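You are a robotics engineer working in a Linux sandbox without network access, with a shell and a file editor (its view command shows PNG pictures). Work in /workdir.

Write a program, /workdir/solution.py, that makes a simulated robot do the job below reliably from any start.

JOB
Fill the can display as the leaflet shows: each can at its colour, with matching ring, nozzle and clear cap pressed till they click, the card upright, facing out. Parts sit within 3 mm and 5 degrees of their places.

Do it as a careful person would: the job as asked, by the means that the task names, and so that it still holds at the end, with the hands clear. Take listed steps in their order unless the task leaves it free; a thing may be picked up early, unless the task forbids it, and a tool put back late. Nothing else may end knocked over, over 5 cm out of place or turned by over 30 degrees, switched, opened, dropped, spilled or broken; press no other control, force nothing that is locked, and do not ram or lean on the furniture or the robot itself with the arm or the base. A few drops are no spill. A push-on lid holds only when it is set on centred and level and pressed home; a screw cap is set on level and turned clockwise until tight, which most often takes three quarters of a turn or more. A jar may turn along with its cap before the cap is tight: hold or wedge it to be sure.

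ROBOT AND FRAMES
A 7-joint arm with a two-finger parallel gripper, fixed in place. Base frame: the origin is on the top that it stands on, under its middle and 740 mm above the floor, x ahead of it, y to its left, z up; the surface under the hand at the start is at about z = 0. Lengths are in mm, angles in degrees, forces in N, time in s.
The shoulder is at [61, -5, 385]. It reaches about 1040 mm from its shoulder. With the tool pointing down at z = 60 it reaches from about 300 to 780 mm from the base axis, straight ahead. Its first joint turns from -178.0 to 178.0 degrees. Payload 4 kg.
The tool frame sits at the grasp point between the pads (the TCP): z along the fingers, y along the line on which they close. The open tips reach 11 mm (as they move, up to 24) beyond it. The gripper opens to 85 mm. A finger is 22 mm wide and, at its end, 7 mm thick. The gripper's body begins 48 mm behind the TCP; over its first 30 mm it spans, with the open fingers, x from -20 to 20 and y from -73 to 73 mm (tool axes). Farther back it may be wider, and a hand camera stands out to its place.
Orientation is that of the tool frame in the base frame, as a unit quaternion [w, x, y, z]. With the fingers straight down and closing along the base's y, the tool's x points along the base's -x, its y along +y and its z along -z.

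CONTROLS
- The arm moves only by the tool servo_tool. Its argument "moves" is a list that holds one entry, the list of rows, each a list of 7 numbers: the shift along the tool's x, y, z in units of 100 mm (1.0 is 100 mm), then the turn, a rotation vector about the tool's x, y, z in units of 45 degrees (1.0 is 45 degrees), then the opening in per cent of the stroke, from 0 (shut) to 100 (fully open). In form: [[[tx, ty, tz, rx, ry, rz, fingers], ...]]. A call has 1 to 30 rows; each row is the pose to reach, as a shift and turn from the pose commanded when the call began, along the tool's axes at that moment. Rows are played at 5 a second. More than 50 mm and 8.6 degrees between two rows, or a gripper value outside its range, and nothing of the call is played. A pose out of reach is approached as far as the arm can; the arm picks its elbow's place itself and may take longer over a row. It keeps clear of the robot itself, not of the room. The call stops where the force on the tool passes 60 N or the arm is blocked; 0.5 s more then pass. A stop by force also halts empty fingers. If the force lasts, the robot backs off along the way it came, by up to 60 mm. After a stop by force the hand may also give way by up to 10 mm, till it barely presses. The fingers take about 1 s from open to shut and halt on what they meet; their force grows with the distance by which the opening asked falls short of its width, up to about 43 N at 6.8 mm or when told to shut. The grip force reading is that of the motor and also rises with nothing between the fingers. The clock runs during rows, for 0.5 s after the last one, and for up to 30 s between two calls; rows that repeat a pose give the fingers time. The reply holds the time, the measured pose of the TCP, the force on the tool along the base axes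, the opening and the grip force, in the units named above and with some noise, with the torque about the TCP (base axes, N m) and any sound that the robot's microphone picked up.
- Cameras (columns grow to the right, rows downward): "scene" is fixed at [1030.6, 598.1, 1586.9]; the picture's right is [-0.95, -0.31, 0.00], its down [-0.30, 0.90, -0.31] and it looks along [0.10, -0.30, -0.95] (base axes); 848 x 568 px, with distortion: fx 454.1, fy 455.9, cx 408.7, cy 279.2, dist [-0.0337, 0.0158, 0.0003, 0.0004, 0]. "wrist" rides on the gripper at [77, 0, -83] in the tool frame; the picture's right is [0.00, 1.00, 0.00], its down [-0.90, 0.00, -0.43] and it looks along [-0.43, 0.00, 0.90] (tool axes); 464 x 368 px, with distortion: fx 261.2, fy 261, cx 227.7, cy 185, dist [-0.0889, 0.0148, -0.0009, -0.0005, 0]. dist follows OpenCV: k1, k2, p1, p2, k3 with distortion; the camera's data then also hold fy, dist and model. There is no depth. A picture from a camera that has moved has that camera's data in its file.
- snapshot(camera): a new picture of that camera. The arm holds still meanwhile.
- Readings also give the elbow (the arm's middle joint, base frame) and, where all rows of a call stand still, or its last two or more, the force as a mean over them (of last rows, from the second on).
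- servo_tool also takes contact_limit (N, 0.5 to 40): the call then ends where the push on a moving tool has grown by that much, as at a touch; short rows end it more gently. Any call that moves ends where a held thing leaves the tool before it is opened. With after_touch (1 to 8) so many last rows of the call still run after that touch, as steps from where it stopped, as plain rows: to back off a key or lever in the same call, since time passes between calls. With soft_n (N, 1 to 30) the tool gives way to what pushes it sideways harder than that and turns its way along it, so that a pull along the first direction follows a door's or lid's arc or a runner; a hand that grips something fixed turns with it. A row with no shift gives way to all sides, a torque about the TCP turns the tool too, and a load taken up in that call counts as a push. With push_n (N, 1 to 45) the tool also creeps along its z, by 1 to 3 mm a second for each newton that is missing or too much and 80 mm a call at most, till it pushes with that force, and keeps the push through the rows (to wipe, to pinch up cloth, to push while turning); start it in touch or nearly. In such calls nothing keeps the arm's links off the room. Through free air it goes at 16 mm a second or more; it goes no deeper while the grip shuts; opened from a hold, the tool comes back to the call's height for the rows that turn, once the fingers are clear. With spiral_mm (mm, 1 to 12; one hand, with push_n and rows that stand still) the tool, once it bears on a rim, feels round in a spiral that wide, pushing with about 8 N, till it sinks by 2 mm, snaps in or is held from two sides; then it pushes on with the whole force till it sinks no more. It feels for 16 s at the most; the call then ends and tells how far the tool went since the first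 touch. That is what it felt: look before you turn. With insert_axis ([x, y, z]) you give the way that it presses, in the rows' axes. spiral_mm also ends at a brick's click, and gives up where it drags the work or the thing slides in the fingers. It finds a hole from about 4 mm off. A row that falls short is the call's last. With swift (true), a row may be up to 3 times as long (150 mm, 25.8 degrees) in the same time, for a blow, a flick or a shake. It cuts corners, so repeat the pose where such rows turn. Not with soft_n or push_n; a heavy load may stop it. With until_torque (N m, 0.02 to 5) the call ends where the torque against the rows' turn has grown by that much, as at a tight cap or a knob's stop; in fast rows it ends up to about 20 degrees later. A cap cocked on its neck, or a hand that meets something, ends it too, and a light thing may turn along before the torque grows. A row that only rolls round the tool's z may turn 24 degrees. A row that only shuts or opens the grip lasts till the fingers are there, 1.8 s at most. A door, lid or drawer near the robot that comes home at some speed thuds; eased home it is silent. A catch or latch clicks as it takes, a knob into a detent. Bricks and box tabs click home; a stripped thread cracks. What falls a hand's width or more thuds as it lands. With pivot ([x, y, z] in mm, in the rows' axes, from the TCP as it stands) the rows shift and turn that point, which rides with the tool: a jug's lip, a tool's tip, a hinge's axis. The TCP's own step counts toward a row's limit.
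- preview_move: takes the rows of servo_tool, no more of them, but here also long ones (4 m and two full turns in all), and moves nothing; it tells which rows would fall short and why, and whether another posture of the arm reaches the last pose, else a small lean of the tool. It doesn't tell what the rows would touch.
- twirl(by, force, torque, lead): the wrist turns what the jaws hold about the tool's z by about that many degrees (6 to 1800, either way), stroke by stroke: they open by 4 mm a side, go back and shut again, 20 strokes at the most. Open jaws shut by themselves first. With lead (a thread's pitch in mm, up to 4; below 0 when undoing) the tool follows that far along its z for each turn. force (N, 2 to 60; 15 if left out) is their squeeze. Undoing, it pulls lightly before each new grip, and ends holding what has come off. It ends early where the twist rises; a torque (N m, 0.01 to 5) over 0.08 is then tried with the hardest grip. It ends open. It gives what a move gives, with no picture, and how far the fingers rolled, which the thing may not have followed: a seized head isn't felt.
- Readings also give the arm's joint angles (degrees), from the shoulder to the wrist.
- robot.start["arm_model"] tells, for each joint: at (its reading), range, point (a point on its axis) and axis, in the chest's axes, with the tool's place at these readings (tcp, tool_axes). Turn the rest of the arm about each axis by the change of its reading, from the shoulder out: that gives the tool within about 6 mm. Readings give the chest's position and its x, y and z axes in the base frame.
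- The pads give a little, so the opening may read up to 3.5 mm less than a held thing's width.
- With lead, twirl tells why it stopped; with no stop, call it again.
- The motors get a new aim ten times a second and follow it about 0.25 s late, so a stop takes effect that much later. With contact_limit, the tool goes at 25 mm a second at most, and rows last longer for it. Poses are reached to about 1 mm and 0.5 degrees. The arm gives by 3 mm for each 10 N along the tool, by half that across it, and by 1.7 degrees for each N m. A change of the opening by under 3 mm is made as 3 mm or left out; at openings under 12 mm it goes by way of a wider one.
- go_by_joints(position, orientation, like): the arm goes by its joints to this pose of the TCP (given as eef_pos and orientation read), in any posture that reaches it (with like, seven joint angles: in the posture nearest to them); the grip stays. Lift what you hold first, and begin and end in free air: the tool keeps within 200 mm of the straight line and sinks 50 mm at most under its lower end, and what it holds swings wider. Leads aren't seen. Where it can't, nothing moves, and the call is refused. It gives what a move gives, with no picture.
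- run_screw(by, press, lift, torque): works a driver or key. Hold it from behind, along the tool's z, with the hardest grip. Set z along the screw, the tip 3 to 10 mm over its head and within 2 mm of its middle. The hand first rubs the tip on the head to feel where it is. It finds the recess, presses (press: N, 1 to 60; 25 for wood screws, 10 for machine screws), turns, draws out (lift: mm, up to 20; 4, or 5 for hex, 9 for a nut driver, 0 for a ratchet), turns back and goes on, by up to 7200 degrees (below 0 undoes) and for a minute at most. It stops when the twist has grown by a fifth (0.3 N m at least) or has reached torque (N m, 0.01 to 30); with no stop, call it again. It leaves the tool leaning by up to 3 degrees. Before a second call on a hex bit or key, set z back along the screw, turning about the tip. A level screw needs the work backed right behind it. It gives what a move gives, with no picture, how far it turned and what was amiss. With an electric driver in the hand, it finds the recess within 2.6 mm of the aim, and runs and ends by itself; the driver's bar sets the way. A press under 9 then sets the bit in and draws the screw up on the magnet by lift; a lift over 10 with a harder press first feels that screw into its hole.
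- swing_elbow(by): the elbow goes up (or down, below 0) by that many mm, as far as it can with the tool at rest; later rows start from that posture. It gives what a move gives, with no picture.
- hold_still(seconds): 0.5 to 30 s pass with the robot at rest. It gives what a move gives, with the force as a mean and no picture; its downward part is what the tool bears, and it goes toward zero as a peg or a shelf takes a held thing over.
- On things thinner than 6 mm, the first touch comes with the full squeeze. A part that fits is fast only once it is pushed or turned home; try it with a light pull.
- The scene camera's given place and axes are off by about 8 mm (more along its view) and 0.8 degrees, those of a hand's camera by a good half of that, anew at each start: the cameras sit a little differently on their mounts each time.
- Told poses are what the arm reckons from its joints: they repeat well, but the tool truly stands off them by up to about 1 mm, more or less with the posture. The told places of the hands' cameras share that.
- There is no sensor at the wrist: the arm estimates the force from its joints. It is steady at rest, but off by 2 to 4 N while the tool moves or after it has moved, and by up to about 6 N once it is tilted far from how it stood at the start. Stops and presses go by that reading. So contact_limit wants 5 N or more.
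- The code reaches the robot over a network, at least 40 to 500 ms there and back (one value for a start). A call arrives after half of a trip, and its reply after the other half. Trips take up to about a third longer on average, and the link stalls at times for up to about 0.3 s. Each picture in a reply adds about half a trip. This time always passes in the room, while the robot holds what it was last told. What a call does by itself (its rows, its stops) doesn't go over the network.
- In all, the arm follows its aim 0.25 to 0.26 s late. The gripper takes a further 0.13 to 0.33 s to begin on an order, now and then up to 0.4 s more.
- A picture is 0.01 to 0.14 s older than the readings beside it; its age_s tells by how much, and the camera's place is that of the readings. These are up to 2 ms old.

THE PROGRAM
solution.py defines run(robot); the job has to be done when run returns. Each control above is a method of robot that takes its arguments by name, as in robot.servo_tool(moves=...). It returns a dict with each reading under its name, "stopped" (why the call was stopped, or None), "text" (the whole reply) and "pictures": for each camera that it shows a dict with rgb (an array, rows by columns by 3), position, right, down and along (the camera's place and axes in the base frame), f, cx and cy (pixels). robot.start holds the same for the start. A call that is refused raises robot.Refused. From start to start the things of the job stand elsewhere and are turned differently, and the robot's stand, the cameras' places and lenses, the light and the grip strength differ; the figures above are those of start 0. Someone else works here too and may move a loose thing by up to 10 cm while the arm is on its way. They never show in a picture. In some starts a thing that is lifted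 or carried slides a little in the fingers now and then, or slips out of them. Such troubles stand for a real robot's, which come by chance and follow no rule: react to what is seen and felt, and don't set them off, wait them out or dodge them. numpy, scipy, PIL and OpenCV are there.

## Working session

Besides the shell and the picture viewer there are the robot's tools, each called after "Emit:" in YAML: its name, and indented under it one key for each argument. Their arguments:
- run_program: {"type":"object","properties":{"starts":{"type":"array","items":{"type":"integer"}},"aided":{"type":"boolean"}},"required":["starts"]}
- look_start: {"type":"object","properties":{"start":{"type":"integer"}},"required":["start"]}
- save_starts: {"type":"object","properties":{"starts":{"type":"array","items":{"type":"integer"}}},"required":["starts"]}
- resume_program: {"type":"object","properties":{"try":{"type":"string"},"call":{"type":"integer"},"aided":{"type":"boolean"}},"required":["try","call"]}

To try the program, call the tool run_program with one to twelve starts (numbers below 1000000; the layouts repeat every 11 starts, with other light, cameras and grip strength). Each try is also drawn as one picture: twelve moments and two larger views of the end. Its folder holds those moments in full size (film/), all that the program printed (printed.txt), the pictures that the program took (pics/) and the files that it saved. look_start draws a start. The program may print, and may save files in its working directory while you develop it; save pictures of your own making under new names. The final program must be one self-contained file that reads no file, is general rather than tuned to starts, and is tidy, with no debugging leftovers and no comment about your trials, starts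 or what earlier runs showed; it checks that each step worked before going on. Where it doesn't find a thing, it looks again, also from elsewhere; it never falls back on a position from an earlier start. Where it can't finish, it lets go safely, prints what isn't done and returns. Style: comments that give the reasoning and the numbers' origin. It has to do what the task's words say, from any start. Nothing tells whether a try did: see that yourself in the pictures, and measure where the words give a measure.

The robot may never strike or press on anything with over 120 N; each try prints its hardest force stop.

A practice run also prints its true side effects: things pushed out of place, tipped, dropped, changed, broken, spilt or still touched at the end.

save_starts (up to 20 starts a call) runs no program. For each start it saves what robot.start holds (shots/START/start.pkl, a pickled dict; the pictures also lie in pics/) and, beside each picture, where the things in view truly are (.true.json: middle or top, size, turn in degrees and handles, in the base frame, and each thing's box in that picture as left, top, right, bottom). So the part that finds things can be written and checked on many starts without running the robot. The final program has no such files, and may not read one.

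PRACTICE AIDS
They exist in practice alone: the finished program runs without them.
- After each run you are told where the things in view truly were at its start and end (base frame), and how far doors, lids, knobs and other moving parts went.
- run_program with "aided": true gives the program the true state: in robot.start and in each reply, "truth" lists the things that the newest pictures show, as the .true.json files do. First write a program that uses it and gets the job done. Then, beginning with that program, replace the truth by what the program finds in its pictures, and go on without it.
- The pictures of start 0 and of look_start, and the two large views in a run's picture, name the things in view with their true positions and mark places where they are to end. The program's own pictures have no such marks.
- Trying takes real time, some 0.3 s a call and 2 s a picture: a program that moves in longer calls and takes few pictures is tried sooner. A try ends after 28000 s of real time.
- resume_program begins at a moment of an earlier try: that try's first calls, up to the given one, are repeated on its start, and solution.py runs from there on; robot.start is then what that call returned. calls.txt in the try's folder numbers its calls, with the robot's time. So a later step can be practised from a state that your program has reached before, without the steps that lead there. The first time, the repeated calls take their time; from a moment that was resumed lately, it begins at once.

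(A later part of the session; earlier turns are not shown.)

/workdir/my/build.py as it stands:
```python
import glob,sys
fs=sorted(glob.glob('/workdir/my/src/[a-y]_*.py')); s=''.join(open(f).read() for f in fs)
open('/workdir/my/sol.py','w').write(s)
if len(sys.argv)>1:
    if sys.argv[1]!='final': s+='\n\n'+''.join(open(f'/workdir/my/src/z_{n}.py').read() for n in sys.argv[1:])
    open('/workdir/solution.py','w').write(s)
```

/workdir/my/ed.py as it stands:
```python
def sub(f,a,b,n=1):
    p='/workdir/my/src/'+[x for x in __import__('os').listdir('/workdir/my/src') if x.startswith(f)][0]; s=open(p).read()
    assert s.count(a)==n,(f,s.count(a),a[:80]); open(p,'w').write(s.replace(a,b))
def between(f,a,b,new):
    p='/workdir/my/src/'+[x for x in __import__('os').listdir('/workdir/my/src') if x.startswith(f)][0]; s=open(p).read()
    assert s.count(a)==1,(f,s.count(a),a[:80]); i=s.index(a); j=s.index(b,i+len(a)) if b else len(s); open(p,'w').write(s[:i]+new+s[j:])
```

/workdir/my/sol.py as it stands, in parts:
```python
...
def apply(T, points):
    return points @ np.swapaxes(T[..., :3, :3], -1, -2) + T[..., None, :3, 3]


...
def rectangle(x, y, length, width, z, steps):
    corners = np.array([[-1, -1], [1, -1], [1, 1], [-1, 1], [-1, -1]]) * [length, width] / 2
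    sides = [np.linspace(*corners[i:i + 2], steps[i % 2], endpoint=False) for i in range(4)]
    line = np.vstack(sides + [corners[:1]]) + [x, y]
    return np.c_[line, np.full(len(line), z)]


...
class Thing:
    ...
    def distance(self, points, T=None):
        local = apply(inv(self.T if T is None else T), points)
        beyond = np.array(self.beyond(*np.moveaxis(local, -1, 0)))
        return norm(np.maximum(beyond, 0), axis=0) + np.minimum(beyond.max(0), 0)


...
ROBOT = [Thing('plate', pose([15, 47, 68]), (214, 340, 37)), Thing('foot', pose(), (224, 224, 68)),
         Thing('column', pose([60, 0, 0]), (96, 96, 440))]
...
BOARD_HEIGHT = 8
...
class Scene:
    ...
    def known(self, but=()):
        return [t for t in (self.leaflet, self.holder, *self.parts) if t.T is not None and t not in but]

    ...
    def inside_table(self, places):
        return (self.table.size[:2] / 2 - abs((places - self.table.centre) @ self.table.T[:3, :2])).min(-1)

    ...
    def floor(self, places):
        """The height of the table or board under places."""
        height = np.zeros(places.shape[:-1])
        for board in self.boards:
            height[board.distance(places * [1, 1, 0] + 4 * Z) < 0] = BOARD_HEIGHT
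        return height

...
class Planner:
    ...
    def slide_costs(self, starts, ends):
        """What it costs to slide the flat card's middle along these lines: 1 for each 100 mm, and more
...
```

```bash
cd /workdir/my; cat src/d_vision.py
```

```text
# ------------------------------------------------------------------------------------ vision

# Weights on red, green and blue by which each tint rises into a thing, scaled so that a good edge
# gives about 0.5. A clear cap only makes what lies behind it a little bluer.
TINTS = {'red': (1, -.7, -.3), 'yellow': (.6, .6, -1.2), 'green': (-.9, 1.5, -.6),
         'blue': (-.6, -.4, 1), 'clear': (0, -4, 4), 'white': (0, -1.5, 1.5), 'paper': (1.5, -1.5, 0),
         'edge': (-.8, .8, 0)}
BLURS = np.array([.8, 1.4, 2.5, 4.5])


def sample(image, pixels):
    flat = np.clip(pixels, -9, 999).astype(np.float32).reshape(-1, pixels.shape[-2], 2)
    values = cv2.remap(image, flat, None, cv2.INTER_LINEAR, borderMode=cv2.BORDER_REPLICATE)
    return values.reshape(pixels.shape[:-1] + image.shape[2:])


class Camera:
    """What is learnt about the wrist camera: its true pose in its told one, and how the table's
    green comes out in it, as log(red / green) and log(blue / green)."""

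    def __init__(self):
        self.offset = np.eye(4)
        self.table_tint = None

    def learn_tint(self, views):
        """The table's green is the commonest of the tints that a colour cast can make of it. A cast
        trades red for blue, but hardly changes their sum."""
        rgb = np.vstack([view.soft(BLURS[2])[view.unhidden() > 0] * view.level + 8 for view in views])
        rgb = rgb[(rgb.mean(1) > 50) & (rgb.max(1) < 240)]
        counts, edges, _ = np.histogram2d(*np.log(rgb[:, ::2] / rgb[:, 1:2]).T, np.linspace(-.4, .4, 161))
        red, blue = grid(*[(edges[1:] + edges[:-1]) / 2] * 2)
        likely = peak(red + blue, -.18, .05) * peak(red - blue, .07, .15)
        best = (cv2.GaussianBlur(counts, (0, 0), 3).ravel() * likely).argmax()
        self.table_tint = np.array([red[best], blue[best]])


class View:
    """One picture of the wrist camera."""

    def __init__(self, camera, picture, opening):
        self.camera, self.opening, self.rgb = camera, opening, picture['rgb']
        axes = Rotation.from_matrix(np.array([picture[k] for k in ('right', 'down', 'along')]).T)
        self.told = pose(picture['position'], axes.as_matrix())
        self.tool = self.told @ inv(CAMERA)
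        self.focal = np.array([picture['f'], picture.get('fy', picture['f'])])
        self.middle = np.array([picture['cx'], picture['cy']])
        self.distortion = picture.get('dist', (0,) * 5)
        self.level = float(np.median(self.rgb[:len(self.rgb) * 5 // 8])) + 1
        self.blurred, self.held = {}, []

    @property
    def T(self):
        return self.told @ self.camera.offset

    def project(self, points):
        """Pixels of points that are given in the camera's frame."""
        depth = np.maximum(points[..., 2], 1)
        x, y = points[..., 0] / depth, points[..., 1] / depth
        k1, k2, p1, p2, k3 = self.distortion
        r2 = np.minimum(x * x + y * y, 3)
        k = 1 + r2 * (k1 + r2 * (k2 + r2 * k3)) + 2 * (p1 * y + p2 * x)
        return np.stack([x * k + p2 * r2, y * k + p1 * r2], -1) * self.focal + self.middle

    def pixels(self, points):
        return self.project(apply(inv(self.T), points))

    def shows(self, place, within):
        return norm(place - self.T[:3, 3]) < within and bool(sample(self.unhidden(), self.pixels(place[None]))[0])

    def between_pads(self, thing):
        """The camera looks in between the pads, so they hide nothing that lies there."""
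        return abs((inv(self.tool) @ [*thing.centre, 1])[1]) + thing.width / 2 < self.opening / 2 + 4

    def soft(self, blur):
        """The picture blurred, and scaled so that the median of its part above the fingers is 1."""
        if blur not in self.blurred:
            self.blurred[blur] = cv2.GaussianBlur(np.float32(self.rgb / self.level), (0, 0), blur)
        return self.blurred[blur]

    def blur_for(self, thing, mm):
        pixels = mm * self.focal[0] / norm(thing.centre - self.T[:3, 3])
        return BLURS[abs(BLURS - pixels).argmin()]

    def unhidden(self, things=(), hand=True):
        """1 for the pixels that neither the hand nor any of these things covers, else 0."""
        mask = np.zeros(self.rgb.shape[:2], np.uint8)
        mask[4:-4, 4:-4] = 1
        balls = hand_balls(self.opening)
        centres = apply(inv(self.T) @ self.tool, balls[:, :3])
        for centre, pixel, radius in zip(centres, self.project(centres), balls[:, 3]):
            if hand and radius < 10 and centre[2] > 20:
                size = (radius + 1.5) * self.focal[0] / centre[2] + 2
                cv2.circle(mask, pixel.round().astype(int), int(size), 0, -1)
        for thing in things:
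            points = apply(inv(self.T) @ thing.T, thing.skin())
            points = points[points[:, 2] > 10]
            if len(points) > 2:
                hull = cv2.convexHull(self.project(points).clip(-3000, 3000).round().astype(np.int32))
                cv2.fillConvexPoly(mask, hull, 0)
                cv2.polylines(mask, [hull], True, 0, 4)
        return mask

    def edges(self, cue, inner, outer, blur):
        """How strongly the cue rises from the outer to the inner pixels. Tints are compared
        cross-wise, not as ratios: shadows then count for nothing, and yet the measure is linear in
        the mix of two colours, so that it peaks right on a blurred edge."""
        a, b = sample(self.soft(blur), inner), sample(self.soft(blur), outer)
        light_a, light_b = a.mean(-1), b.mean(-1)
        light = light_a - light_b
        tint = a * light_b[..., None] - b * light_a[..., None]
        if cue == 'bright':
            return light
        if cue == 'any':
            return np.sqrt(2 * (tint * tint).sum(-1) + light * light / 4)
        return tint @ np.float32(TINTS[cue]) + light * .4 * (cue in ('white', 'paper', 'edge'))

    def trace(self, outline, poses, blur, mask, steady=False):
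        """For the pieces of an outline at poses in the camera's frame: the strength of their cue, their
        lengths in pixels and whether they show. When steady, the first pose settles the last two
        for all, so that no pose gains by creeping out of cover or towards the camera."""
        eyes = -(poses[:, None, :3, 3] @ poses[:, :3, :3])[:, 0]
        for line, cue in outline(eyes):
            pixels = np.float32(self.project(apply(poses, line)))
            step, middle = np.diff(pixels, axis=1), (pixels[:, 1:] + pixels[:, :-1]) / 2
            length = np.hypot(step[..., 0], step[..., 1]) + 1e-6
            inward = step[..., ::-1] * np.float32([blur, -blur]) / length[..., None]
            rows = slice(1 if steady else None)
            yield (self.edges(cue, middle + inward, middle - inward, blur),
                   np.minimum(length[rows], 25), sample(mask, middle[rows]))

    def match(self, *how):
        """How well the outline lies on edges. Through asinh, a miss costs its square near an edge
        whatever the contrast, and a piece that finds no edge costs a bounded amount."""
        return sum((np.arcsinh(strength / .08) * length * shows).sum(1)
                   for strength, length, shows in self.trace(*how))

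    def shading_miss(self, points, normals, expected):
        """By what share of their brightest, in the mean, the places in view are lit otherwise than expected."""
        sight = self.T[:3, 3] - points[0]
        facing, light = np.maximum(normals @ sight / norm(sight) - .25, 0), self.tints(points)[2]
        misses = light / light[facing > 0].max() - expected / expected[facing > 0].max()
        return np.average(misses ** 2, weights=facing) ** .5

    def tints(self, points):
        """At these places: log(red / green) and log(blue / green) less the table's, and the light."""
        rgb = (sample(self.soft(BLURS[0]), self.pixels(points)) * self.level + 8) / 255
        return (np.log(rgb[..., 0] / rgb[..., 1]) - self.camera.table_tint[0],
                np.log(rgb[..., 2] / rgb[..., 1]) - self.camera.table_tint[1], rgb.mean(-1))


def peak(value, middle, width):
    return np.exp(-.5 * ((value - middle) / width) ** 2)


def likeness(kind, red, blue, light):
    """How much charts of View.tints look like a kind of surface, from 0 to about 1. The middles and
    widths are those of the tints of each surface, in light and in shade."""
    def over_surroundings(chart, scale):
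        # A median keeps the boards' edges, so they don't stand out as a blur would make them.
        levels = np.uint8(np.clip(chart * scale + 128, 0, 255))
        return (np.float32(levels) - cv2.medianBlur(levels, 31)) / scale

    if kind in COLOURS:
        hue = np.degrees(np.arctan2(blue - .04, red - .1))
        middle, width, grey = {'red': (-3, 25, .25), 'yellow': (-80, 18, .33), 'green': (-130, 25, .22),
                               'blue': (120, 35, .13)}[kind]
        strong = np.clip((np.hypot(blue - .04, red - .1) - grey) / .2, 0, 1)
        return strong * peak((hue - middle + 180) % 360, 180, width)
    if kind == 'table':
        return peak(red, 0, .045) * peak(blue, 0, .06) * (light > .2) * (light < .88)
    if kind == 'wood':
        return peak(red, .27, .11) * peak(blue, -.23, .09)
    if kind == 'bare':
        return likeness('table', red, blue, light) + likeness('wood', red, blue, light)
    if kind == 'other':
        return 1 - likeness('bare', red, blue, light)
    if kind == 'white':
        return np.clip(over_surroundings(np.log(light) + blue, 100) / .4, 0, 1) * peak(blue, .04, .15)
    return np.clip(over_surroundings(blue, 300) / .05, -.5, 1)


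def chart_points(z, middle=(430, 50), half=(660, 930), step=3):
    """A level grid of places. By default it spans all that the arm can reach."""
    x, y = np.meshgrid(*(np.arange(m - h, m + h, step) for m, h in zip(middle, half)), indexing='ij')
    return np.stack([x, y, np.full(x.shape, float(z))], -1)


def chart(views, kind, points, hidden_by=(), confirmed=False):
    """The likeness of places to a kind of surface, as a mean over the views that show them. Only
    what really lies at the grid's height falls on the same place in all views. To be confirmed,
    it must do so without its best view, which rules out glints."""
    values, weights = np.zeros((2, len(views)) + points.shape[:2], np.float32)
    for i, view in enumerate(views):
        shows = sample(view.unhidden(hidden_by), view.pixels(points))
        if shows.any():
            values[i] = shows * likeness(kind, *view.tints(points))
            weights[i] = shows * (500 / norm(points - view.T[:3, 3], axis=-1)) ** 2
    if confirmed:
        np.put_along_axis(weights, (values + (weights > 0)).argmax(0)[None], 0, 0)
    return (values * weights).sum(0) / (weights.sum(0) + .15)


def streaks(values, length):
    """How well a thin line of this many cells, in any direction, lies on a chart at each place."""
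    x, y = np.meshgrid(*[np.arange(length) - length // 2] * 2)
    lines = [np.float32(peak(x * np.sin(a) - y * np.cos(a), 0, .8) * (np.hypot(x, y) < length / 2))
             for a in np.radians(np.arange(0, 180, 5))]
    means = np.array([cv2.filter2D(values, -1, line / line.sum()) for line in lines])
    return means.max(0) - means.mean(0)


def summits(values, points, blur, floor, count):
    """The places of the highest local maxima of a chart."""
    values = cv2.GaussianBlur(values, (0, 0), blur / (points[1, 0, 0] - points[0, 0, 0]))
    found = (values == cv2.dilate(values, np.ones((7, 7)))) & (values > floor)
    return points[found][np.argsort(-values[found])[:count]]


def on_surface(places, yaws):
    return pose(places, about(Z, yaws))
```

```bash
cd /workdir/my; cat src/e_scene.py; cat t61.py; cat resume.txt; cat ov.py | head -80
```

```text
# ------------------------------------------------------------------------------ what is where

BOARD_HEIGHT = 8


def turned_over(T, part):
    return T @ pose(2 * part.pivot * Z, about(Y, 180))


class Scene:
    """The things of the job and their surroundings. A thing whose T is None is lost, or in the hand."""

    def __init__(self):
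        self.camera = Camera()
        self.table, self.boards = None, []
        self.leaflet, self.holder, self.card = Leaflet('leaflet'), Holder('holder'), Card('card')
        self.parts = [Can('can', c) for c in COLOURS] + [Ring('ring', c) for c in COLOURS]
        self.parts += [Nozzle('nozzle') for _ in COLOURS] + [Cap('cap') for _ in COLOURS] + [self.card]

    def known(self, but=()):
        return [t for t in (self.leaflet, self.holder, *self.parts) if t.T is not None and t not in but]

    def stack(self, pocket):
        return [p for p in self.parts if p.seated and p.pocket == pocket]

    def display(self):
        return [self.holder] + [p for p in self.parts if p.seated]

    def home(self, part):
        """Where a part belongs: in the holder, or on its can as that really stands in its pocket."""
        T = self.holder.T @ part.seat
        for can in self.stack(part.pocket)[:1]:
            T[:2, 3] = can.T[:2, 3]
        return T

    def inside_table(self, places):
        return (self.table.size[:2] / 2 - abs((places - self.table.centre) @ self.table.T[:3, :2])).min(-1)

    def inside_room(self, places):
        """How far places are from the furniture. A poster stand overhangs the table's left end by up to
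        30 mm and a wire rack stands 130 mm off its right end; in front is an aisle, behind it a narrow one."""
        axes = self.table.T[:3, :2] * np.sign(self.table.T[[1, 0], [0, 1]])
        left, ahead = np.moveaxis((places - self.table.centre) @ axes, -1, 0)
        length, width = self.table.size[:2] / 2
        return np.min([length - 30 - left, length + 90 + left, width + 400 - ahead, width + 200 + ahead], 0)

    def floor(self, places):
        """The height of the table or board under places."""
        height = np.zeros(places.shape[:-1])
        for board in self.boards:
            height[board.distance(places * [1, 1, 0] + 4 * Z) < 0] = BOARD_HEIGHT
        return height

    # -- laying outlines over pictures

    def masks(self, thing, views):
        """For each view, the pixels in which nothing hides the thing. All views look down, so only what
        is higher than the thing, or about as high and nearer, can do that, and only near the line of sight."""
        others, masks = [(t, t.top) for t in self.known([thing])], []
        centre, top = thing.centre, thing.top
        for view in views:
            eye = view.T[:3, 3]
            cover = [t for t, height in others
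                     if height > (centre[2] if norm((t.centre - eye)[:2]) < norm((centre - eye)[:2]) - 20 else top + 2)
                     and t.distance(np.linspace(centre, eye, 30)).min() < norm(thing.size) / 2 + 25]
            cover += [held for held in view.held if held is not thing]
            masks.append(view.unhidden(cover, not view.between_pads(thing)))
        return masks

    def scorer(self, things, views):
        """A function that scores poses of the first thing, the others riding with it, at a blur in mm."""
        looks = [(view, thing, mask, inv(things[0].T) @ thing.T)
                 for thing in things for view, mask in zip(views, self.masks(thing, views))
                 if sample(mask, view.pixels(apply(thing.T, thing.skin() * 1.2))).any()]

        def score(poses, mm):
            return sum((view.match(thing.outline, inv(view.T) @ poses @ relative, view.blur_for(thing, mm), mask, mm < 2)
                        for view, thing, mask, relative in looks), np.zeros(len(poses)))
        return score

    def fit(self, things, views, spread, axes=np.eye(3), doubt=None):
        """Move things, as one body, to where the views show them, and return the score. Spread tells how
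        far they may be off along and about the axes; doubt, where given, what is likely."""
        start, middle, score = things[0].T, things[0].centre, self.scorer(things, views)
        spread = np.array(spread, float) + 1e-6
        doubt = 2 * spread if doubt is None else np.array(doubt, float) + 1e-6

        def poses(x):
            return pose(middle + x[..., :3] @ axes.T, spin(x[..., 3:] @ axes.T)) @ shifted(start, -middle)

        def cost(x):
            # One standard deviation costs as much as a quarter of a pixel's miss on a small part.
            return (3 * np.log1p((x / doubt) ** 2) + 300 * np.maximum(abs(x) / spread - 5, 0)).sum(1)

        x, reach = np.zeros(6), spread[:3].max()
        for share in (1, .4, .15, .05):
            x = climb(lambda x: score(poses(x), reach * share) - cost(x),
                      spread * share, x, 5, 24 * (spread > 1e-3).sum())
            if reach * share < .5:
                break
        move = poses(x) @ inv(start)
        for thing in things:
            thing.T = move @ thing.T
        return score(things[0].T[None], 1.5)[0]

    def presence(self, thing, views, outline=None):
        """The share of a thing's visible outline that has an edge of the right kind, and how much of
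        the outline is visible, in whole outlines."""
        found = visible = shares = 0
        for view, mask in zip(views, self.masks(thing, views)):
            pieces = view.trace(outline or thing.marks, (inv(view.T) @ thing.T)[None], BLURS[1], mask)
            strength, length, shows = (np.hstack(p) for p in zip(*pieces))
            # Edges are weaker in the shade, by the square of the light.
            light = sample(view.soft(BLURS[2]), view.pixels(apply(thing.T, thing.skin()))).mean().clip(.7, 1)
            found += (np.clip(strength / .1 / light ** 2, -1, 1) * length * shows).sum()
            visible += (length * shows).sum()
            shares += (length * shows).sum() / length.sum()
        return found / max(visible, 1), shares

    def painted(self, part, views):
        """From 0 to 1, how well the best view shows a part's own colour on it. Print and glare take up
        much of a label, but a ring and some wood can't pass for a can."""
        shares = []
        for view, mask in zip(views, self.masks(part, views)) if part.colour else ():
            points = apply(part.T, part.paint(apply(inv(part.T), view.T[None, :3, 3]))[0])
            shows = sample(mask, view.pixels(points)) > 0
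            if shows.mean() > .4:
                tints = np.array(view.tints(points))[:, shows]
                shares.append((likeness(part.colour, *tints) - likeness('bare', *tints)).mean())
        return np.clip(max(shares, default=1) / .4, 0, 1)

    def gone(self, thing, views):
        """Whether the last of the views that has a clear sight of a thing's place shows it empty."""
        for view in views[::-1]:
            present, visible = self.presence(thing, [view])
            if visible > .6 and thing.shows_from(view.T[:3, 3]):
                return present < thing.evident / 2
        return False

    def best_start(self, thing, views, starts, mm, count=1):
        thing.T = starts[len(starts) // 2]
        masks = [view.unhidden(self.known([thing])) for view in views]
        scores = sum(view.match(thing.outline, inv(view.T) @ starts, view.blur_for(thing, mm), mask)
                     for view, mask in zip(views, masks))
        return starts[np.argsort(-scores)[:count]]

    def choose(self, thing, views, starts, reach):
        """Fit the thing from each start and keep the best."""
        results = []
        for thing.T in starts:
            score = self.fit([thing], views, thing.leeway(reach))
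            # In doubt, standing is the likelier. A nozzle's outline is much the same any way up.
            doubt = .03 * (thing.T[2, 2] < .7)
            if isinstance(thing, Nozzle):
                doubt += np.mean([view.shading_miss(*thing.shading()) for view in views])
            results.append((score - abs(score) * doubt, thing.T))
        score, thing.T = max(results, key=lambda result: result[0])
        return score

    # -- the surroundings

    def bare_table(self, views):
        """The places, as x and y, that show the table's green."""
        self.camera.learn_tint(views)
        points = chart_points(0, step=6)
        green = cv2.blur(chart(views, 'table', points), (3, 3))
        _, labels, stats, _ = cv2.connectedComponentsWithStats(np.uint8(green > .25))
        large = np.isin(labels, 1 + np.flatnonzero(stats[1:, cv2.CC_STAT_AREA] > 400))
        if not large.any():
            raise Trouble('the table is not in view')
        return np.float32(points[large][:, :2])

    def find_table(self, views):
        """The smallest rectangle round the green, but for stray patches, with its x along its length."""
        points = self.bare_table(views)
        rough = cv2.minAreaRect(points)[2]
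        frames = about(Z, rough + np.arange(-10, 10, .25))[:, :2, :2]
        low, high = np.quantile(points @ frames, [.01, .99], axis=1)
        best = (high - low).prod(1).argmin()
        middle, size = frames[best] @ (low + high)[best] / 2, (high - low)[best] * 1.02 + 6
        yaw = np.degrees(np.arctan2(*frames[best, ::-1, 0])) + 90 * (size[0] < size[1])
        self.table = Thing('table', on_surface([*middle, 0], yaw), (max(size), min(size), 0))

    def sheet_merit(self, poses, views, masks):
        """For poses of the leaflet, from 0 (anywhere else) to 2: how well the views agree on its print, plus
        the share of its outline that has an edge, less twice the share that shows table or wood instead.
        No one of these would do, since the sheet is as dark as the table in shade and as pale as the floor."""
        points, prints, sums = apply(poses, Leaflet.PRINT), [], 0
        for view, mask in zip(views, masks):
            eyes = apply(inv(poses @ Leaflet.SHEET), view.T[None, :3, 3]) - 150 * Y
            in_front = eyes[..., 2] > .25 * norm(eyes, axis=-1)
            pixels, bare = view.pixels(points), likeness('bare', *view.tints(points))
            (edge, length, edge_shows), = view.trace(self.leaflet.outline, inv(view.T) @ poses, BLURS[2], mask)
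            shows, length = sample(mask, pixels) * 1., length * edge_shows * in_front
            sums += np.array([[(bare * shows).sum(1), shows.sum(1)],
                              [(np.tanh(edge / .1) * length).sum(1), length.sum(1)]])
            fine, coarse = (sample(view.soft(blur), pixels).mean(-1) + .1 for blur in (BLURS[2], 8))
            prints.append((np.tanh(5 * np.log(fine / coarse)), shows * in_front))
        shared, total = 0, .05 * len(Leaflet.PRINT)         # a small overlap must not pass for agreement
        for (a, shows_a), (b, shows_b) in itertools.combinations(prints, 2):
            shared += (2 * a * b * shows_a * shows_b).sum(1)
            total += ((a * a + b * b) * shows_a * shows_b).sum(1)
        bare, edged = sums[:, 0] / (sums[:, 1] + 100)
        return shared / total + edged - 2 * bare

    def find_leaflet(self, views):
        """Its lower edge is somewhere on the border of the bare table or boards, with table under its foot.
        Return the merit of the best place."""
        points, masks = chart_points(0, step=6), [view.unhidden(ROBOT) for view in views]
        bare = cv2.GaussianBlur(chart(views, 'bare', points), (0, 0), 2)
        back = -np.stack(np.gradient(bare), -1)
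        border = (norm(back, axis=-1) > .04) & (abs(bare - .45) < .15)
        starts = on_surface(points[border], np.degrees(np.arctan2(-back[border, 0], back[border, 1])))
        feet = apply(starts, 90 * Y[None])[:, 0]
        starts = starts[(self.inside_table(feet) > 0) & (ROBOT[0].distance(feet + 80 * Z) > 60)]
        merits, results = self.sheet_merit(starts, views, masks), []
        for _ in range(6):
            start = starts[merits.argmax()]
            merits[norm(starts[:, :3, 3] - start[:3, 3], axis=1) < 40] = -np.inf
            x = climb(lambda x: self.sheet_merit(start @ on_surface(x * [1, 1, 0], x[:, 2]), views, masks),
                      [25, 10, 6], np.zeros(3), 10, 60)
            results.append(start @ on_surface(x * [1, 1, 0], x[2]))
        merits = self.sheet_merit(np.array(results), views, masks)
        self.leaflet.T = results[merits.argmax()]
        self.report_merit(merits)
        return merits.max()

    def find_holder(self, views):
        """Any two of its coloured patches, at the right distance, give a guess."""
        holder, points, guesses = self.holder, chart_points(30), []
        riders = self.display()[1:]
        hidden_by = self.known([holder] + riders)
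        patches = {c: summits(chart(views, c, points, hidden_by), points, 7, .1, 8) for c in COLOURS}
        for first, second in itertools.combinations(COLOURS, 2):
            for a, b in itertools.product(patches[first], patches[second]):
                if abs(norm(b - a) - (POCKET_X[second] - POCKET_X[first])) < 25:
                    guess = on_surface((a + b) / 2, np.degrees(np.arctan2(*(b - a)[1::-1])))
                    guesses.append(guess @ pose([-(POCKET_X[first] + POCKET_X[second]) / 2, 21, -30]))
        old = holder.T
        if guesses:
            self.choose(holder, views, self.best_start(holder, views, np.array(guesses), 6, 3), 6)
        if not guesses or self.presence(holder, views)[0] < holder.evident:
            holder.T = old
            return False
        for part in riders:
            part.T = holder.T @ inv(old) @ part.T
        return True

    def calibrate(self, views):
        """Find the camera's true seat on the hand, as that with which all views agree on the holder."""
        holder, x = self.holder, np.zeros(9)
        start, masks = holder.T, self.masks(holder, views)
        doubt = np.array([4, 4, 4, .5, .5, .5])             # the stated error of the camera's mount

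        def poses(x):
            return pose(x[..., :3], spin(x[..., 3:6])), start @ on_surface(x[..., 6:] * [1, 1, 0], x[..., 8])

        def score(x):
            offset, T = poses(x)
            return sum(view.match(holder.outline, inv(view.told @ offset) @ T, blur, mask, blur < 2)
                       for view, mask in zip(views, masks)) - 6 * ((x[:, :6] / doubt) ** 2).sum(1)

        for blur, share in zip(BLURS[[3, 2, 1, 0, 0]], (1, .6, .3, .12, .05)):
            x = climb(score, share * np.r_[doubt, 3, 3, 1], x, 10, 200)
        self.camera.offset, holder.T = poses(x)

    def find_boards(self, views):
        points = chart_points(BOARD_HEIGHT)
        wood = (chart(views, 'wood', points, self.known()) > .3) & (self.inside_table(points) > -10)
        wood = cv2.morphologyEx(np.uint8(wood), cv2.MORPH_OPEN, np.ones((3, 3)))
        count, labels, stats, _ = cv2.connectedComponentsWithStats(wood)
        self.boards = []
        for label in 1 + np.flatnonzero(stats[1:, cv2.CC_STAT_AREA] > 1000):
            middle, size, yaw = cv2.minAreaRect(np.float32(points[labels == label][:, :2]))
            self.boards.append(Thing('board', on_surface([*middle, 0], yaw), (*np.add(size, 3), BOARD_HEIGHT)))

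    # -- the loose parts

    def rests(self, part, place):
        """The poses in which a part may stand at a place, and those in which it may lie there."""
        foot = place * [1, 1, 0] + self.floor(place[None])[0] * Z
        standing = on_surface(foot, [0] if part.round else np.arange(0, 180, 10))
        lying = on_surface(foot + part.width / 2 * Z, HEADINGS[::2] if part.round else HEADINGS[:12])
        lying = lying @ pose(part.pivot * Y, about(X, 90))
        return [standing] if isinstance(part, Ring) else [standing, lying]

    def locate(self, part, views, place, within, guess=None):
        """Fit a part in whatever way it rests near a place, and return the score."""
        shifts = np.stack(grid(*[np.linspace(-within, within, 7)] * 2, [0]), -1)
        starts = [self.best_start(part, views, shifted(rests[:, None], shifts).reshape(-1, 4, 4), within / 4)[0]
                  for rests in self.rests(part, place)]
        if isinstance(part, (Can, Cap)):
            starts.append(turned_over(starts[1], part))
        score = self.choose(part, views, starts + [guess] * (guess is not None), max(within / 4, 2))
        if part is self.card:
            self.face_card(views)
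        return score

    def right_way_up(self, part, views):
        if sum(part.wrong_way_up(view, apply(inv(part.T), view.T[None, :3, 3])[0]) for view in views) > 0:
            part.T = turned_over(part.T, part)

    def settle(self, part, views):
        """A part that seems to stand or lie nearly flat does so exactly: fit it again that way."""
        tilt = angle_from_up(part.T[:3, 2])
        flat = 90 * round(tilt / 90)
        if abs(tilt - flat) > (6 if flat != 90 else 3):
            return
        axis = np.cross(Z, part.T[:3, 2] + 1e-9 * X)
        axes = about(axis / norm(axis), flat - tilt) @ part.T[:3, :3]
        lift = (part.width if flat == 90 else part.height) / 2
        floors = np.array([0, BOARD_HEIGHT])
        misses = abs(part.centre[2] - lift - floors)
        best = (misses + 3 * (floors != self.floor(part.centre[None]))).argmin()
        if misses[best] < 5:
            part.T = pose([*part.centre[:2], floors[best] + lift], axes) @ pose(-part.height / 2 * Z)
            self.fit([part], views, [1.5, 1.5, 0, 0, 0, 2 * (flat == 90 or not part.round)])

    def face_card(self, views):
        """Of the four ways in which the card fills its outline, take the one that suits its print. The
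        purple face has far less green than the white back, and a white headline across its upper part.
        Where neither shows, the card is taken to point as it did, and not to stand on its head."""
        card, masks = self.card, self.masks(self.card, views)
        bands = np.stack(grid([44, 48, 52, 21, 17, 13], [0], np.linspace(-40, 40, 17))[::-1], -1)

        def merit(T):
            votes = .015 * T[:3, 0] @ card.along + .04 * T[2, 2]
            for view, mask in zip(views, masks):
                eye = apply(inv(T), view.T[None, :3, 3])[0] - card.pivot * Z
                facing, (red, blue, light) = -eye[1] / norm(eye), view.tints(apply(T, bands))
                purple = np.clip(red + blue - .3, -.15, .15).mean()
                headline = np.log(np.divide(*light.reshape(2, -1).mean(1))) * (facing > .3 and purple > 0)
                if abs(facing) > .15:
                    shows = sample(mask, view.pixels(apply(T, bands))).mean()
                    votes += (purple + headline * (shows > .9)) * shows * facing * 200 / norm(eye)
            return votes

        ways = card.T @ pose(axes=about(Z, [0, 180]))
        card.T = max([*ways, *turned_over(ways, card)], key=merit)

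    def find(self, part, views):
        """Search the views for a part, and for its lost twins; tell whether it was found."""
        # The sign that gives each away, the height at which it lies, its size, and how near it is to the part.
        signs = {Can: [(part.colour, 35, 12, 24)], Ring: [(part.colour, 14, 12, 10)], Nozzle: [('white', 18, 4, 6)],
                 Cap: [('clear', 28, 12, 12)], Card: [('white', 71, 3, 15), ('other', 8, 20, 18)]}
        return any(self.find_by(part, views, *sign) for sign in signs[type(part)])

    def find_by(self, part, views, kind, z, blur, within):
        twins = [p for p in self.parts if p.name == part.name and p.T is None and p is not part]
        part.T, part.sunk, points, found = None, 0, chart_points(z), []
        hidden_by = self.known() + ROBOT
        values = chart(views, kind, points, hidden_by, True) * (self.inside_table(points) > 15)
        if part is self.card and kind == 'white':
            values = streaks(values, 37)
        masks = [view.unhidden(hidden_by) for view in views]
        for place in summits(values, points, blur, .08, 5 + 3 * len(twins)):
            showing = [view for view, mask in zip(views, masks) if sample(mask, view.pixels(place[None]))[0]]
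            nearest = sorted(showing, key=lambda view: norm(view.T[:3, 3] - place))[:4]
            if len(nearest) > 1:
                score = self.locate(part, nearest, place, within)
                present, visible = self.presence(part, nearest)
                present *= self.painted(part, nearest)
                mirage = sum(norm(part.centre - missed) < 25 for missed in part.missed_at) > 1
                if present > part.evident and visible > 1.1 and self.inside_table(part.centre) > 20 and not mirage:
                    found.append((present ** 2 * score, part.T, nearest))
                self.report_candidate(part, place, score, present, visible)
        part.T, waiting = None, [part] + twins
        for _, T, nearest in sorted(found, key=lambda f: -f[0]):
            centre = apply(T, part.height / 2 * Z[None])
            if waiting and all(t.distance(centre)[0] > part.width / 5 for t in self.known() + ROBOT):
                waiting[0].T = T
                self.settle(waiting.pop(0), nearest)
        return part.T is not None

    def find_parts(self, views):
        """Find all parts afresh, each kind before those that it could pass for: a can for a ring, a blue
        ring for a cap, the glare on a cap for a nozzle."""
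        for part in self.parts:
            part.T = None
        for kinds in ((Can, Card), (Ring, Cap, Nozzle)):
            for part in {part.name: part for kind in kinds for part in self.parts if isinstance(part, kind)}.values():
                self.find(part, views)
            self.find_boards(views)

    def report_candidate(self, *a):
        pass

    def report_merit(self, *a):
        pass
from ov import *
import sys
class R: start=pickle.load(open('/workdir/shots/0/start.pkl','rb'))
rng=np.random.default_rng(1); ims=[]
for r in ('020_start33','020_start34','020_start35','020_start36','020_start37','020_start38','020_start39','020_start40','020_start41','020_start42','020_start43'):
    d=rundir(r); cks=sorted(glob.glob(d+'/ck_*.pkl'),key=lambda f:int(f.split('_')[-1][:-4]))
    if not cks: d=rundir('019_start23'); cks=sorted(glob.glob(d+'/ck_*.pkl'))
    if not cks: print(r,'none'); continue
    sc=restore(pickle.load(open(cks[0],'rb'))); c=sc.card; c0=c.centre
    for p,pk in zip(sc.parts[:16],COLOURS*4): p.pocket=pk; p.T=sc.holder.T@p.seat; p.seated=True
    arm=Arm(R,sc); arm.unknown_below=0; pl=Planner(arm)
    im=np.full((480,340,3),255,np.uint8); P=lambda p:np.int32(np.stack([(p[...,0]+200)/3.6,(900-p[...,1])/3.6],-1))
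    for t in [sc.table,*sc.boards,sc.holder,sc.leaflet,*ROBOT]: cv2.polylines(im,[cv2.convexHull(P(apply(t.T,t.skin())))],True,(0,0,0) if t is not sc.holder else (200,0,0),1)
    cv2.circle(im,P(apply(sc.holder.T,np.array([[0,-52,0]]))[0]),3,(200,0,0),-1); cv2.circle(im,P(c0),4,(0,150,0),-1)
    n=0
    while n<7:
        p=c0+(sc.holder.centre-c0)*rng.uniform(0,1.5)+rng.normal(size=3)*100; p[2]=0
        if sc.inside_table(p)<70 or min(t.distance(p[None]+4*Z)[0] for t in sc.known([c])+ROBOT)<66 or norm(p-SHOULDER*X)>800: continue
        n+=1; c.T=on_surface(p+(sc.floor(p[None])[0]+2)*Z,rng.uniform(0,360))@pose(32.5*Y,about(X,90))
        t=time.time(); pts=[c.centre]
        for k in range(4):
            place,way=pl.tipping_place()
            if norm(way)<14: break
            c.T=shifted(c.T,way); pts.append(c.centre)
        cv2.polylines(im,[P(np.array(pts))],False,(0,0,255),1); cv2.circle(im,P(pts[0]),2,(0,0,255),-1); cv2.circle(im,P(pts[-1]),18,(255,0,255),1)
    print(r,len(pts),time.time()-t); cv2.putText(im,r[-2:],(5,20),0,.7,(0,0,0),2); ims.append(im)
montage(ims,5,'a.png')
/workdir/runs/020_start26/ck_593.pkl 1043.1
/workdir/runs/020_start35/ck_925.pkl 1464.2
# python my/ov.py RUN n1,n2,... [cols] [z]   overlays of a run's pictures with the scene as fitted
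from off import *
import pickle
def restore(s):
    sc=Scene(); sc.camera.offset,sc.camera.table_tint,sc.table=s['offset'],s['tint'],Thing('table',*s['table']) if isinstance(s['table'],tuple) else None; sc.boards=[Thing('board',T,z) for T,z in s['boards']]
    for t,d in zip((sc.leaflet,sc.holder,*sc.parts),s['things']): vars(t).update(d)
    return sc
def rundir(r): return glob.glob(f'/workdir/runs/{r}*')[0] if not os.path.isdir(f'/workdir/runs/{r}') else f'/workdir/runs/{r}'
def picfile(d,n):
    ns=[int(l.split()[0]) for l in open(d+'/log.txt') if ' pic ' in l]
    fs=sorted(glob.glob(d+'/pics/*wrist.png'),key=lambda f:int(os.path.basename(f).split('_')[0]))
    return fs[-len(ns):][ns.index(n)]
def getview(d,n,sc,st):
    v=mkview(sc.camera,picfile(d,n),st['opening']); v.n=n
    for name,T in st['held']:
        o=next((p for p in sc.parts if p.name==name and p.T is None),None) or min((p for p in sc.parts if p.name==name),key=lambda p:norm(p.T-T))
        h=copy.copy(o); h.T=T; h.gripped=True; v.held.append(h)
    return v
if __name__=='__main__':
    d=rundir(sys.argv[1]); S=pickle.load(open(d+'/states.pkl','rb')); ims=[]
    a=sys.argv[2]
    ns=[n for n in S if int(a.split('-')[0])<=n<=int(a.split('-')[1])] if '-' in a else map(int,a.split(','))
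    cols=int(sys.argv[3]) if len(sys.argv)>3 else 3
    for n in ns:
        st=S[n]; sc=restore(st); v=getview(d,n,sc,st)
        sub=[t for t in sc.known() if t.name==st['subject']]
        if len(sys.argv)>4 and sub:
            t=min(sub,key=lambda t:norm(t.centre-v.tool[:3,3])); im=zoom(v,t,px=1400//cols)
        else: im=overlay(v,sc.known()+v.held,min(1400/cols/464,2))
        cv2.putText(im,str(n),(5,20),0,.7,(255,255,0),2); ims.append(im)
    montage(ims,cols,'/workdir/my/a.png')
```

```bash
cd /workdir/my; cat > e23.py <<'EOF'
from ed import *
between('g_','    def slide_costs','    def tipping_place','''    def slide_costs(self, starts, ends):
        """What it costs to slide the flat card's middle along these lines: 1 for each 100 mm, and far more
        for running into a thing or a board's side, or for leaving the table."""
        scene, card = self.scene, self.scene.card
        rim = apply(card.T, rectangle(0, 32.5, 110, 65, 0, (4, 2))[:, [0, 2, 1]]) - card.centre
        way = (np.linspace(starts, ends, 20)[..., None, :] + rim) * [1, 1, 0]
        floors = scene.floor(way)
        climbs = (np.diff(floors, axis=0, prepend=floors[:1]) > 0).any(-1) & (floors.mean(-1) < BOARD_HEIGHT / 2)
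        gaps = [thing.distance(way + 4 * Z) for thing in scene.known(scene.parts) + ROBOT] + [scene.inside_table(way)]
        gaps = np.min(gaps, 0).min(-1)
        hits = gaps < np.clip(gaps[:1] - 1, -2, 4)
        return norm((ends - starts)[..., :2], axis=-1) / 100 + 5 * climbs.any(0) + 30 * hits.any(0) + hits.sum(0)

''')
EOF
python e23.py; python build.py debug; python t61.py
```

```text
020_start33 2 0.3275470733642578
020_start34 none
020_start35 2 0.3082449436187744
020_start36 2 0.2890174388885498
020_start37 2 0.24977898597717285
020_start38 2 0.2561614513397217
020_start39 2 0.32544517517089844
020_start40 2 0.28230977058410645
020_start41 2 0.23287177085876465
020_start42 2 0.2924506664276123
020_start43 2 0.293743371963501
```

View /workdir/my/a.png

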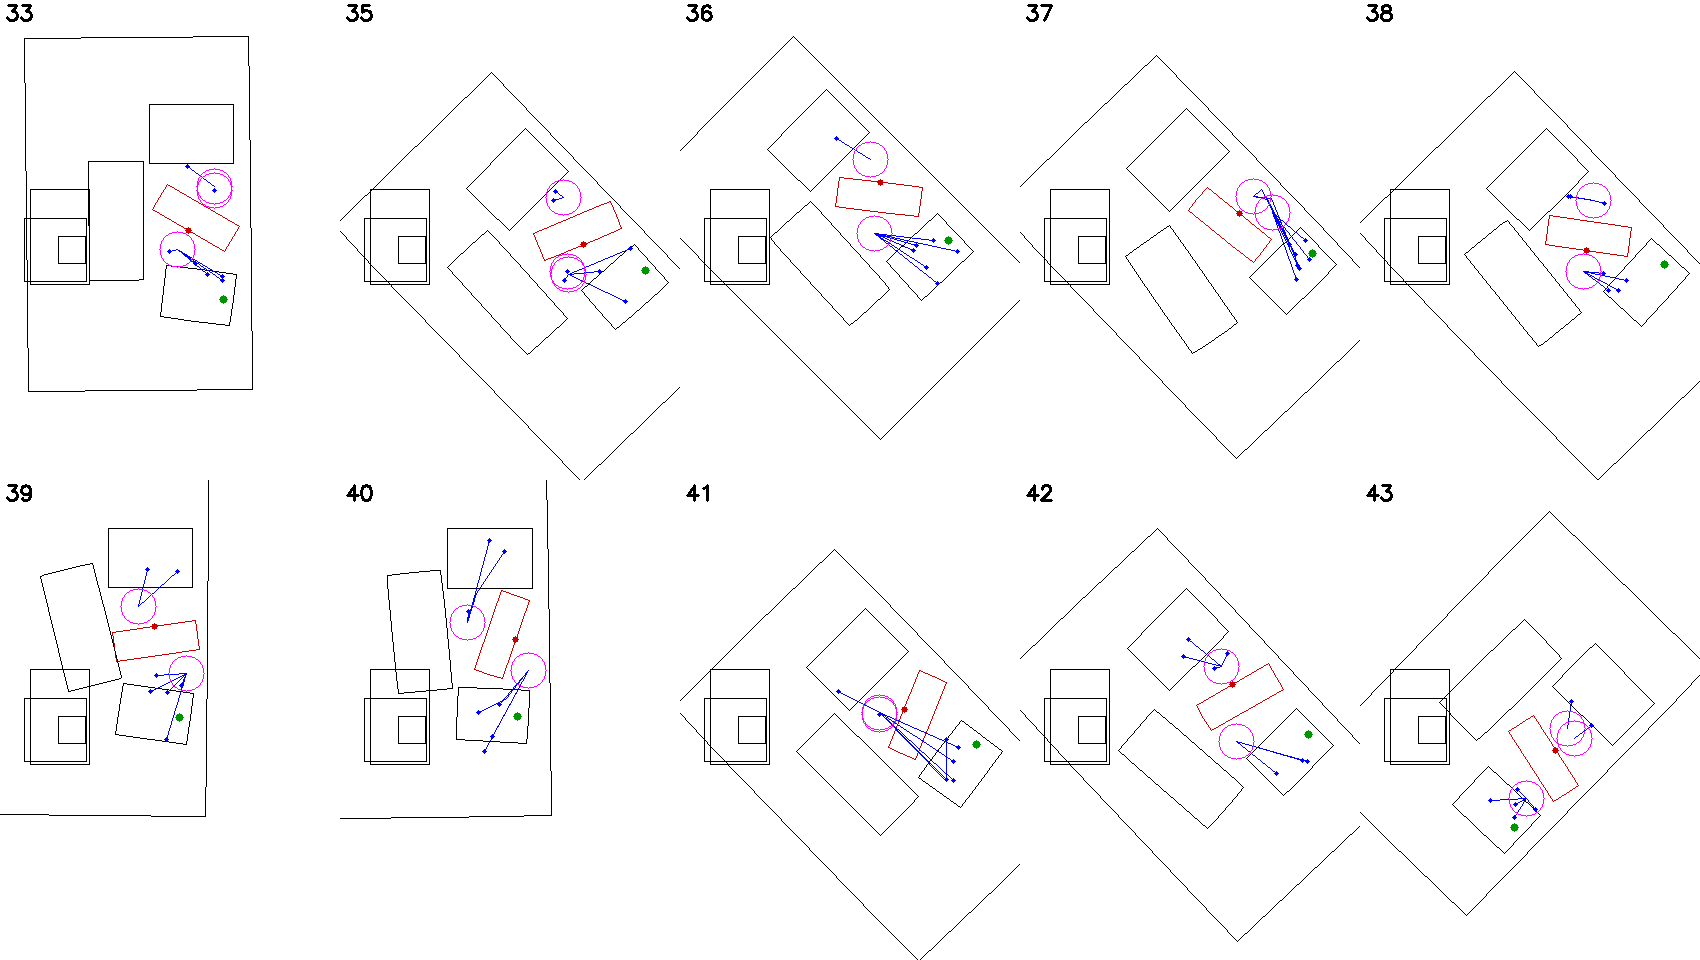

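Emit:
resume_program:
  try: "020_start35"
  call: 925
  aided: true

```text
start 35: the program ran to its end; ended at 2102 s after 292 calls; force stops 0; side effects: none; picture: runs/033_start35/film.png
truly, at the start (base frame, mm): can display holder middle [656.0, 69.0, 15.0], turned 23.0 degrees; red pocket can middle [778.0, -256.0, 71.0], turned 157.0 degrees; yellow pocket can middle [881.0, -172.0, 71.0], turned -45.0 degrees; green pocket can middle [743.0, -153.0, 71.0], turned -139.0 degrees; blue pocket can middle [787.0, -73.0, 71.0], turned -101.0 degrees; display card middle [898.0, -73.0, 41.0], turned 131.0 degrees; red colour ring middle [568.0, 200.0, 6.0], turned 72.0 degrees; spray nozzle middle [526.0, 331.0, 16.0], turned 135.0 degrees; clear overcap middle [453.0, 411.0, 28.0], turned 47.0 degrees; yellow colour ring middle [438.0, 87.0, 11.0], turned -14.0 degrees; spray nozzle middle [458.0, 235.0, 16.0], turned -43.0 degrees; clear overcap middle [356.0, 372.0, 20.0], turned 61.0 degrees; green colour ring middle [595.0, 267.0, 14.0], turned -142.0 degrees; spray nozzle middle [417.0, 222.0, 16.0], turned 135.0 degrees; clear overcap middle [244.0, 238.0, 23.0], turned 69.0 degrees; blue colour ring middle [479.0, 148.0, 14.0], turned 142.0 degrees
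truly, at the end (base frame, mm): can display holder middle [656.0, 69.0, 15.0], turned 23.0 degrees; red pocket can middle [550.0, 43.0, 71.0], turned 154.0 degrees; yellow pocket can middle [616.0, 71.0, 71.0], turned -83.0 degrees; green pocket can middle [683.0, 99.0, 71.0], turned 161.0 degrees; blue pocket can middle [749.0, 127.0, 71.0], turned -86.0 degrees; display card middle [715.0, 298.0, 10.0], turned 16.0 degrees; red colour ring middle [549.0, 43.0, 119.0], turned 147.0 degrees; clear overcap middle [749.0, 127.0, 129.0], turned 10.0 degrees; yellow colour ring middle [616.0, 71.0, 118.0], turned 51.0 degrees; spray nozzle middle [683.0, 99.0, 134.0], turned -82.0 degrees; clear overcap middle [683.0, 99.0, 128.0], turned 21.0 degrees; green colour ring middle [683.0, 99.0, 119.0], turned -148.0 degrees; spray nozzle middle [616.0, 71.0, 134.0], turned 117.0 degrees; clear overcap middle [616.0, 71.0, 128.0], turned 64.0 degrees; blue colour ring middle [749.0, 127.0, 119.0], turned 125.0 degrees; spray nozzle middle [550.0, 43.0, 134.0], turned 162.0 degrees
the card is no longer where it was; trying again
the hand finds no room at the card; trying again
the hand finds no room at the card; trying again
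the hand finds no room at the card; trying again
the hand finds no room at the card; trying again
the hand finds no room at the card; trying again
the hand finds no room at the card; trying again
Stopped: the card could not be fitted.
Not done: card.
```

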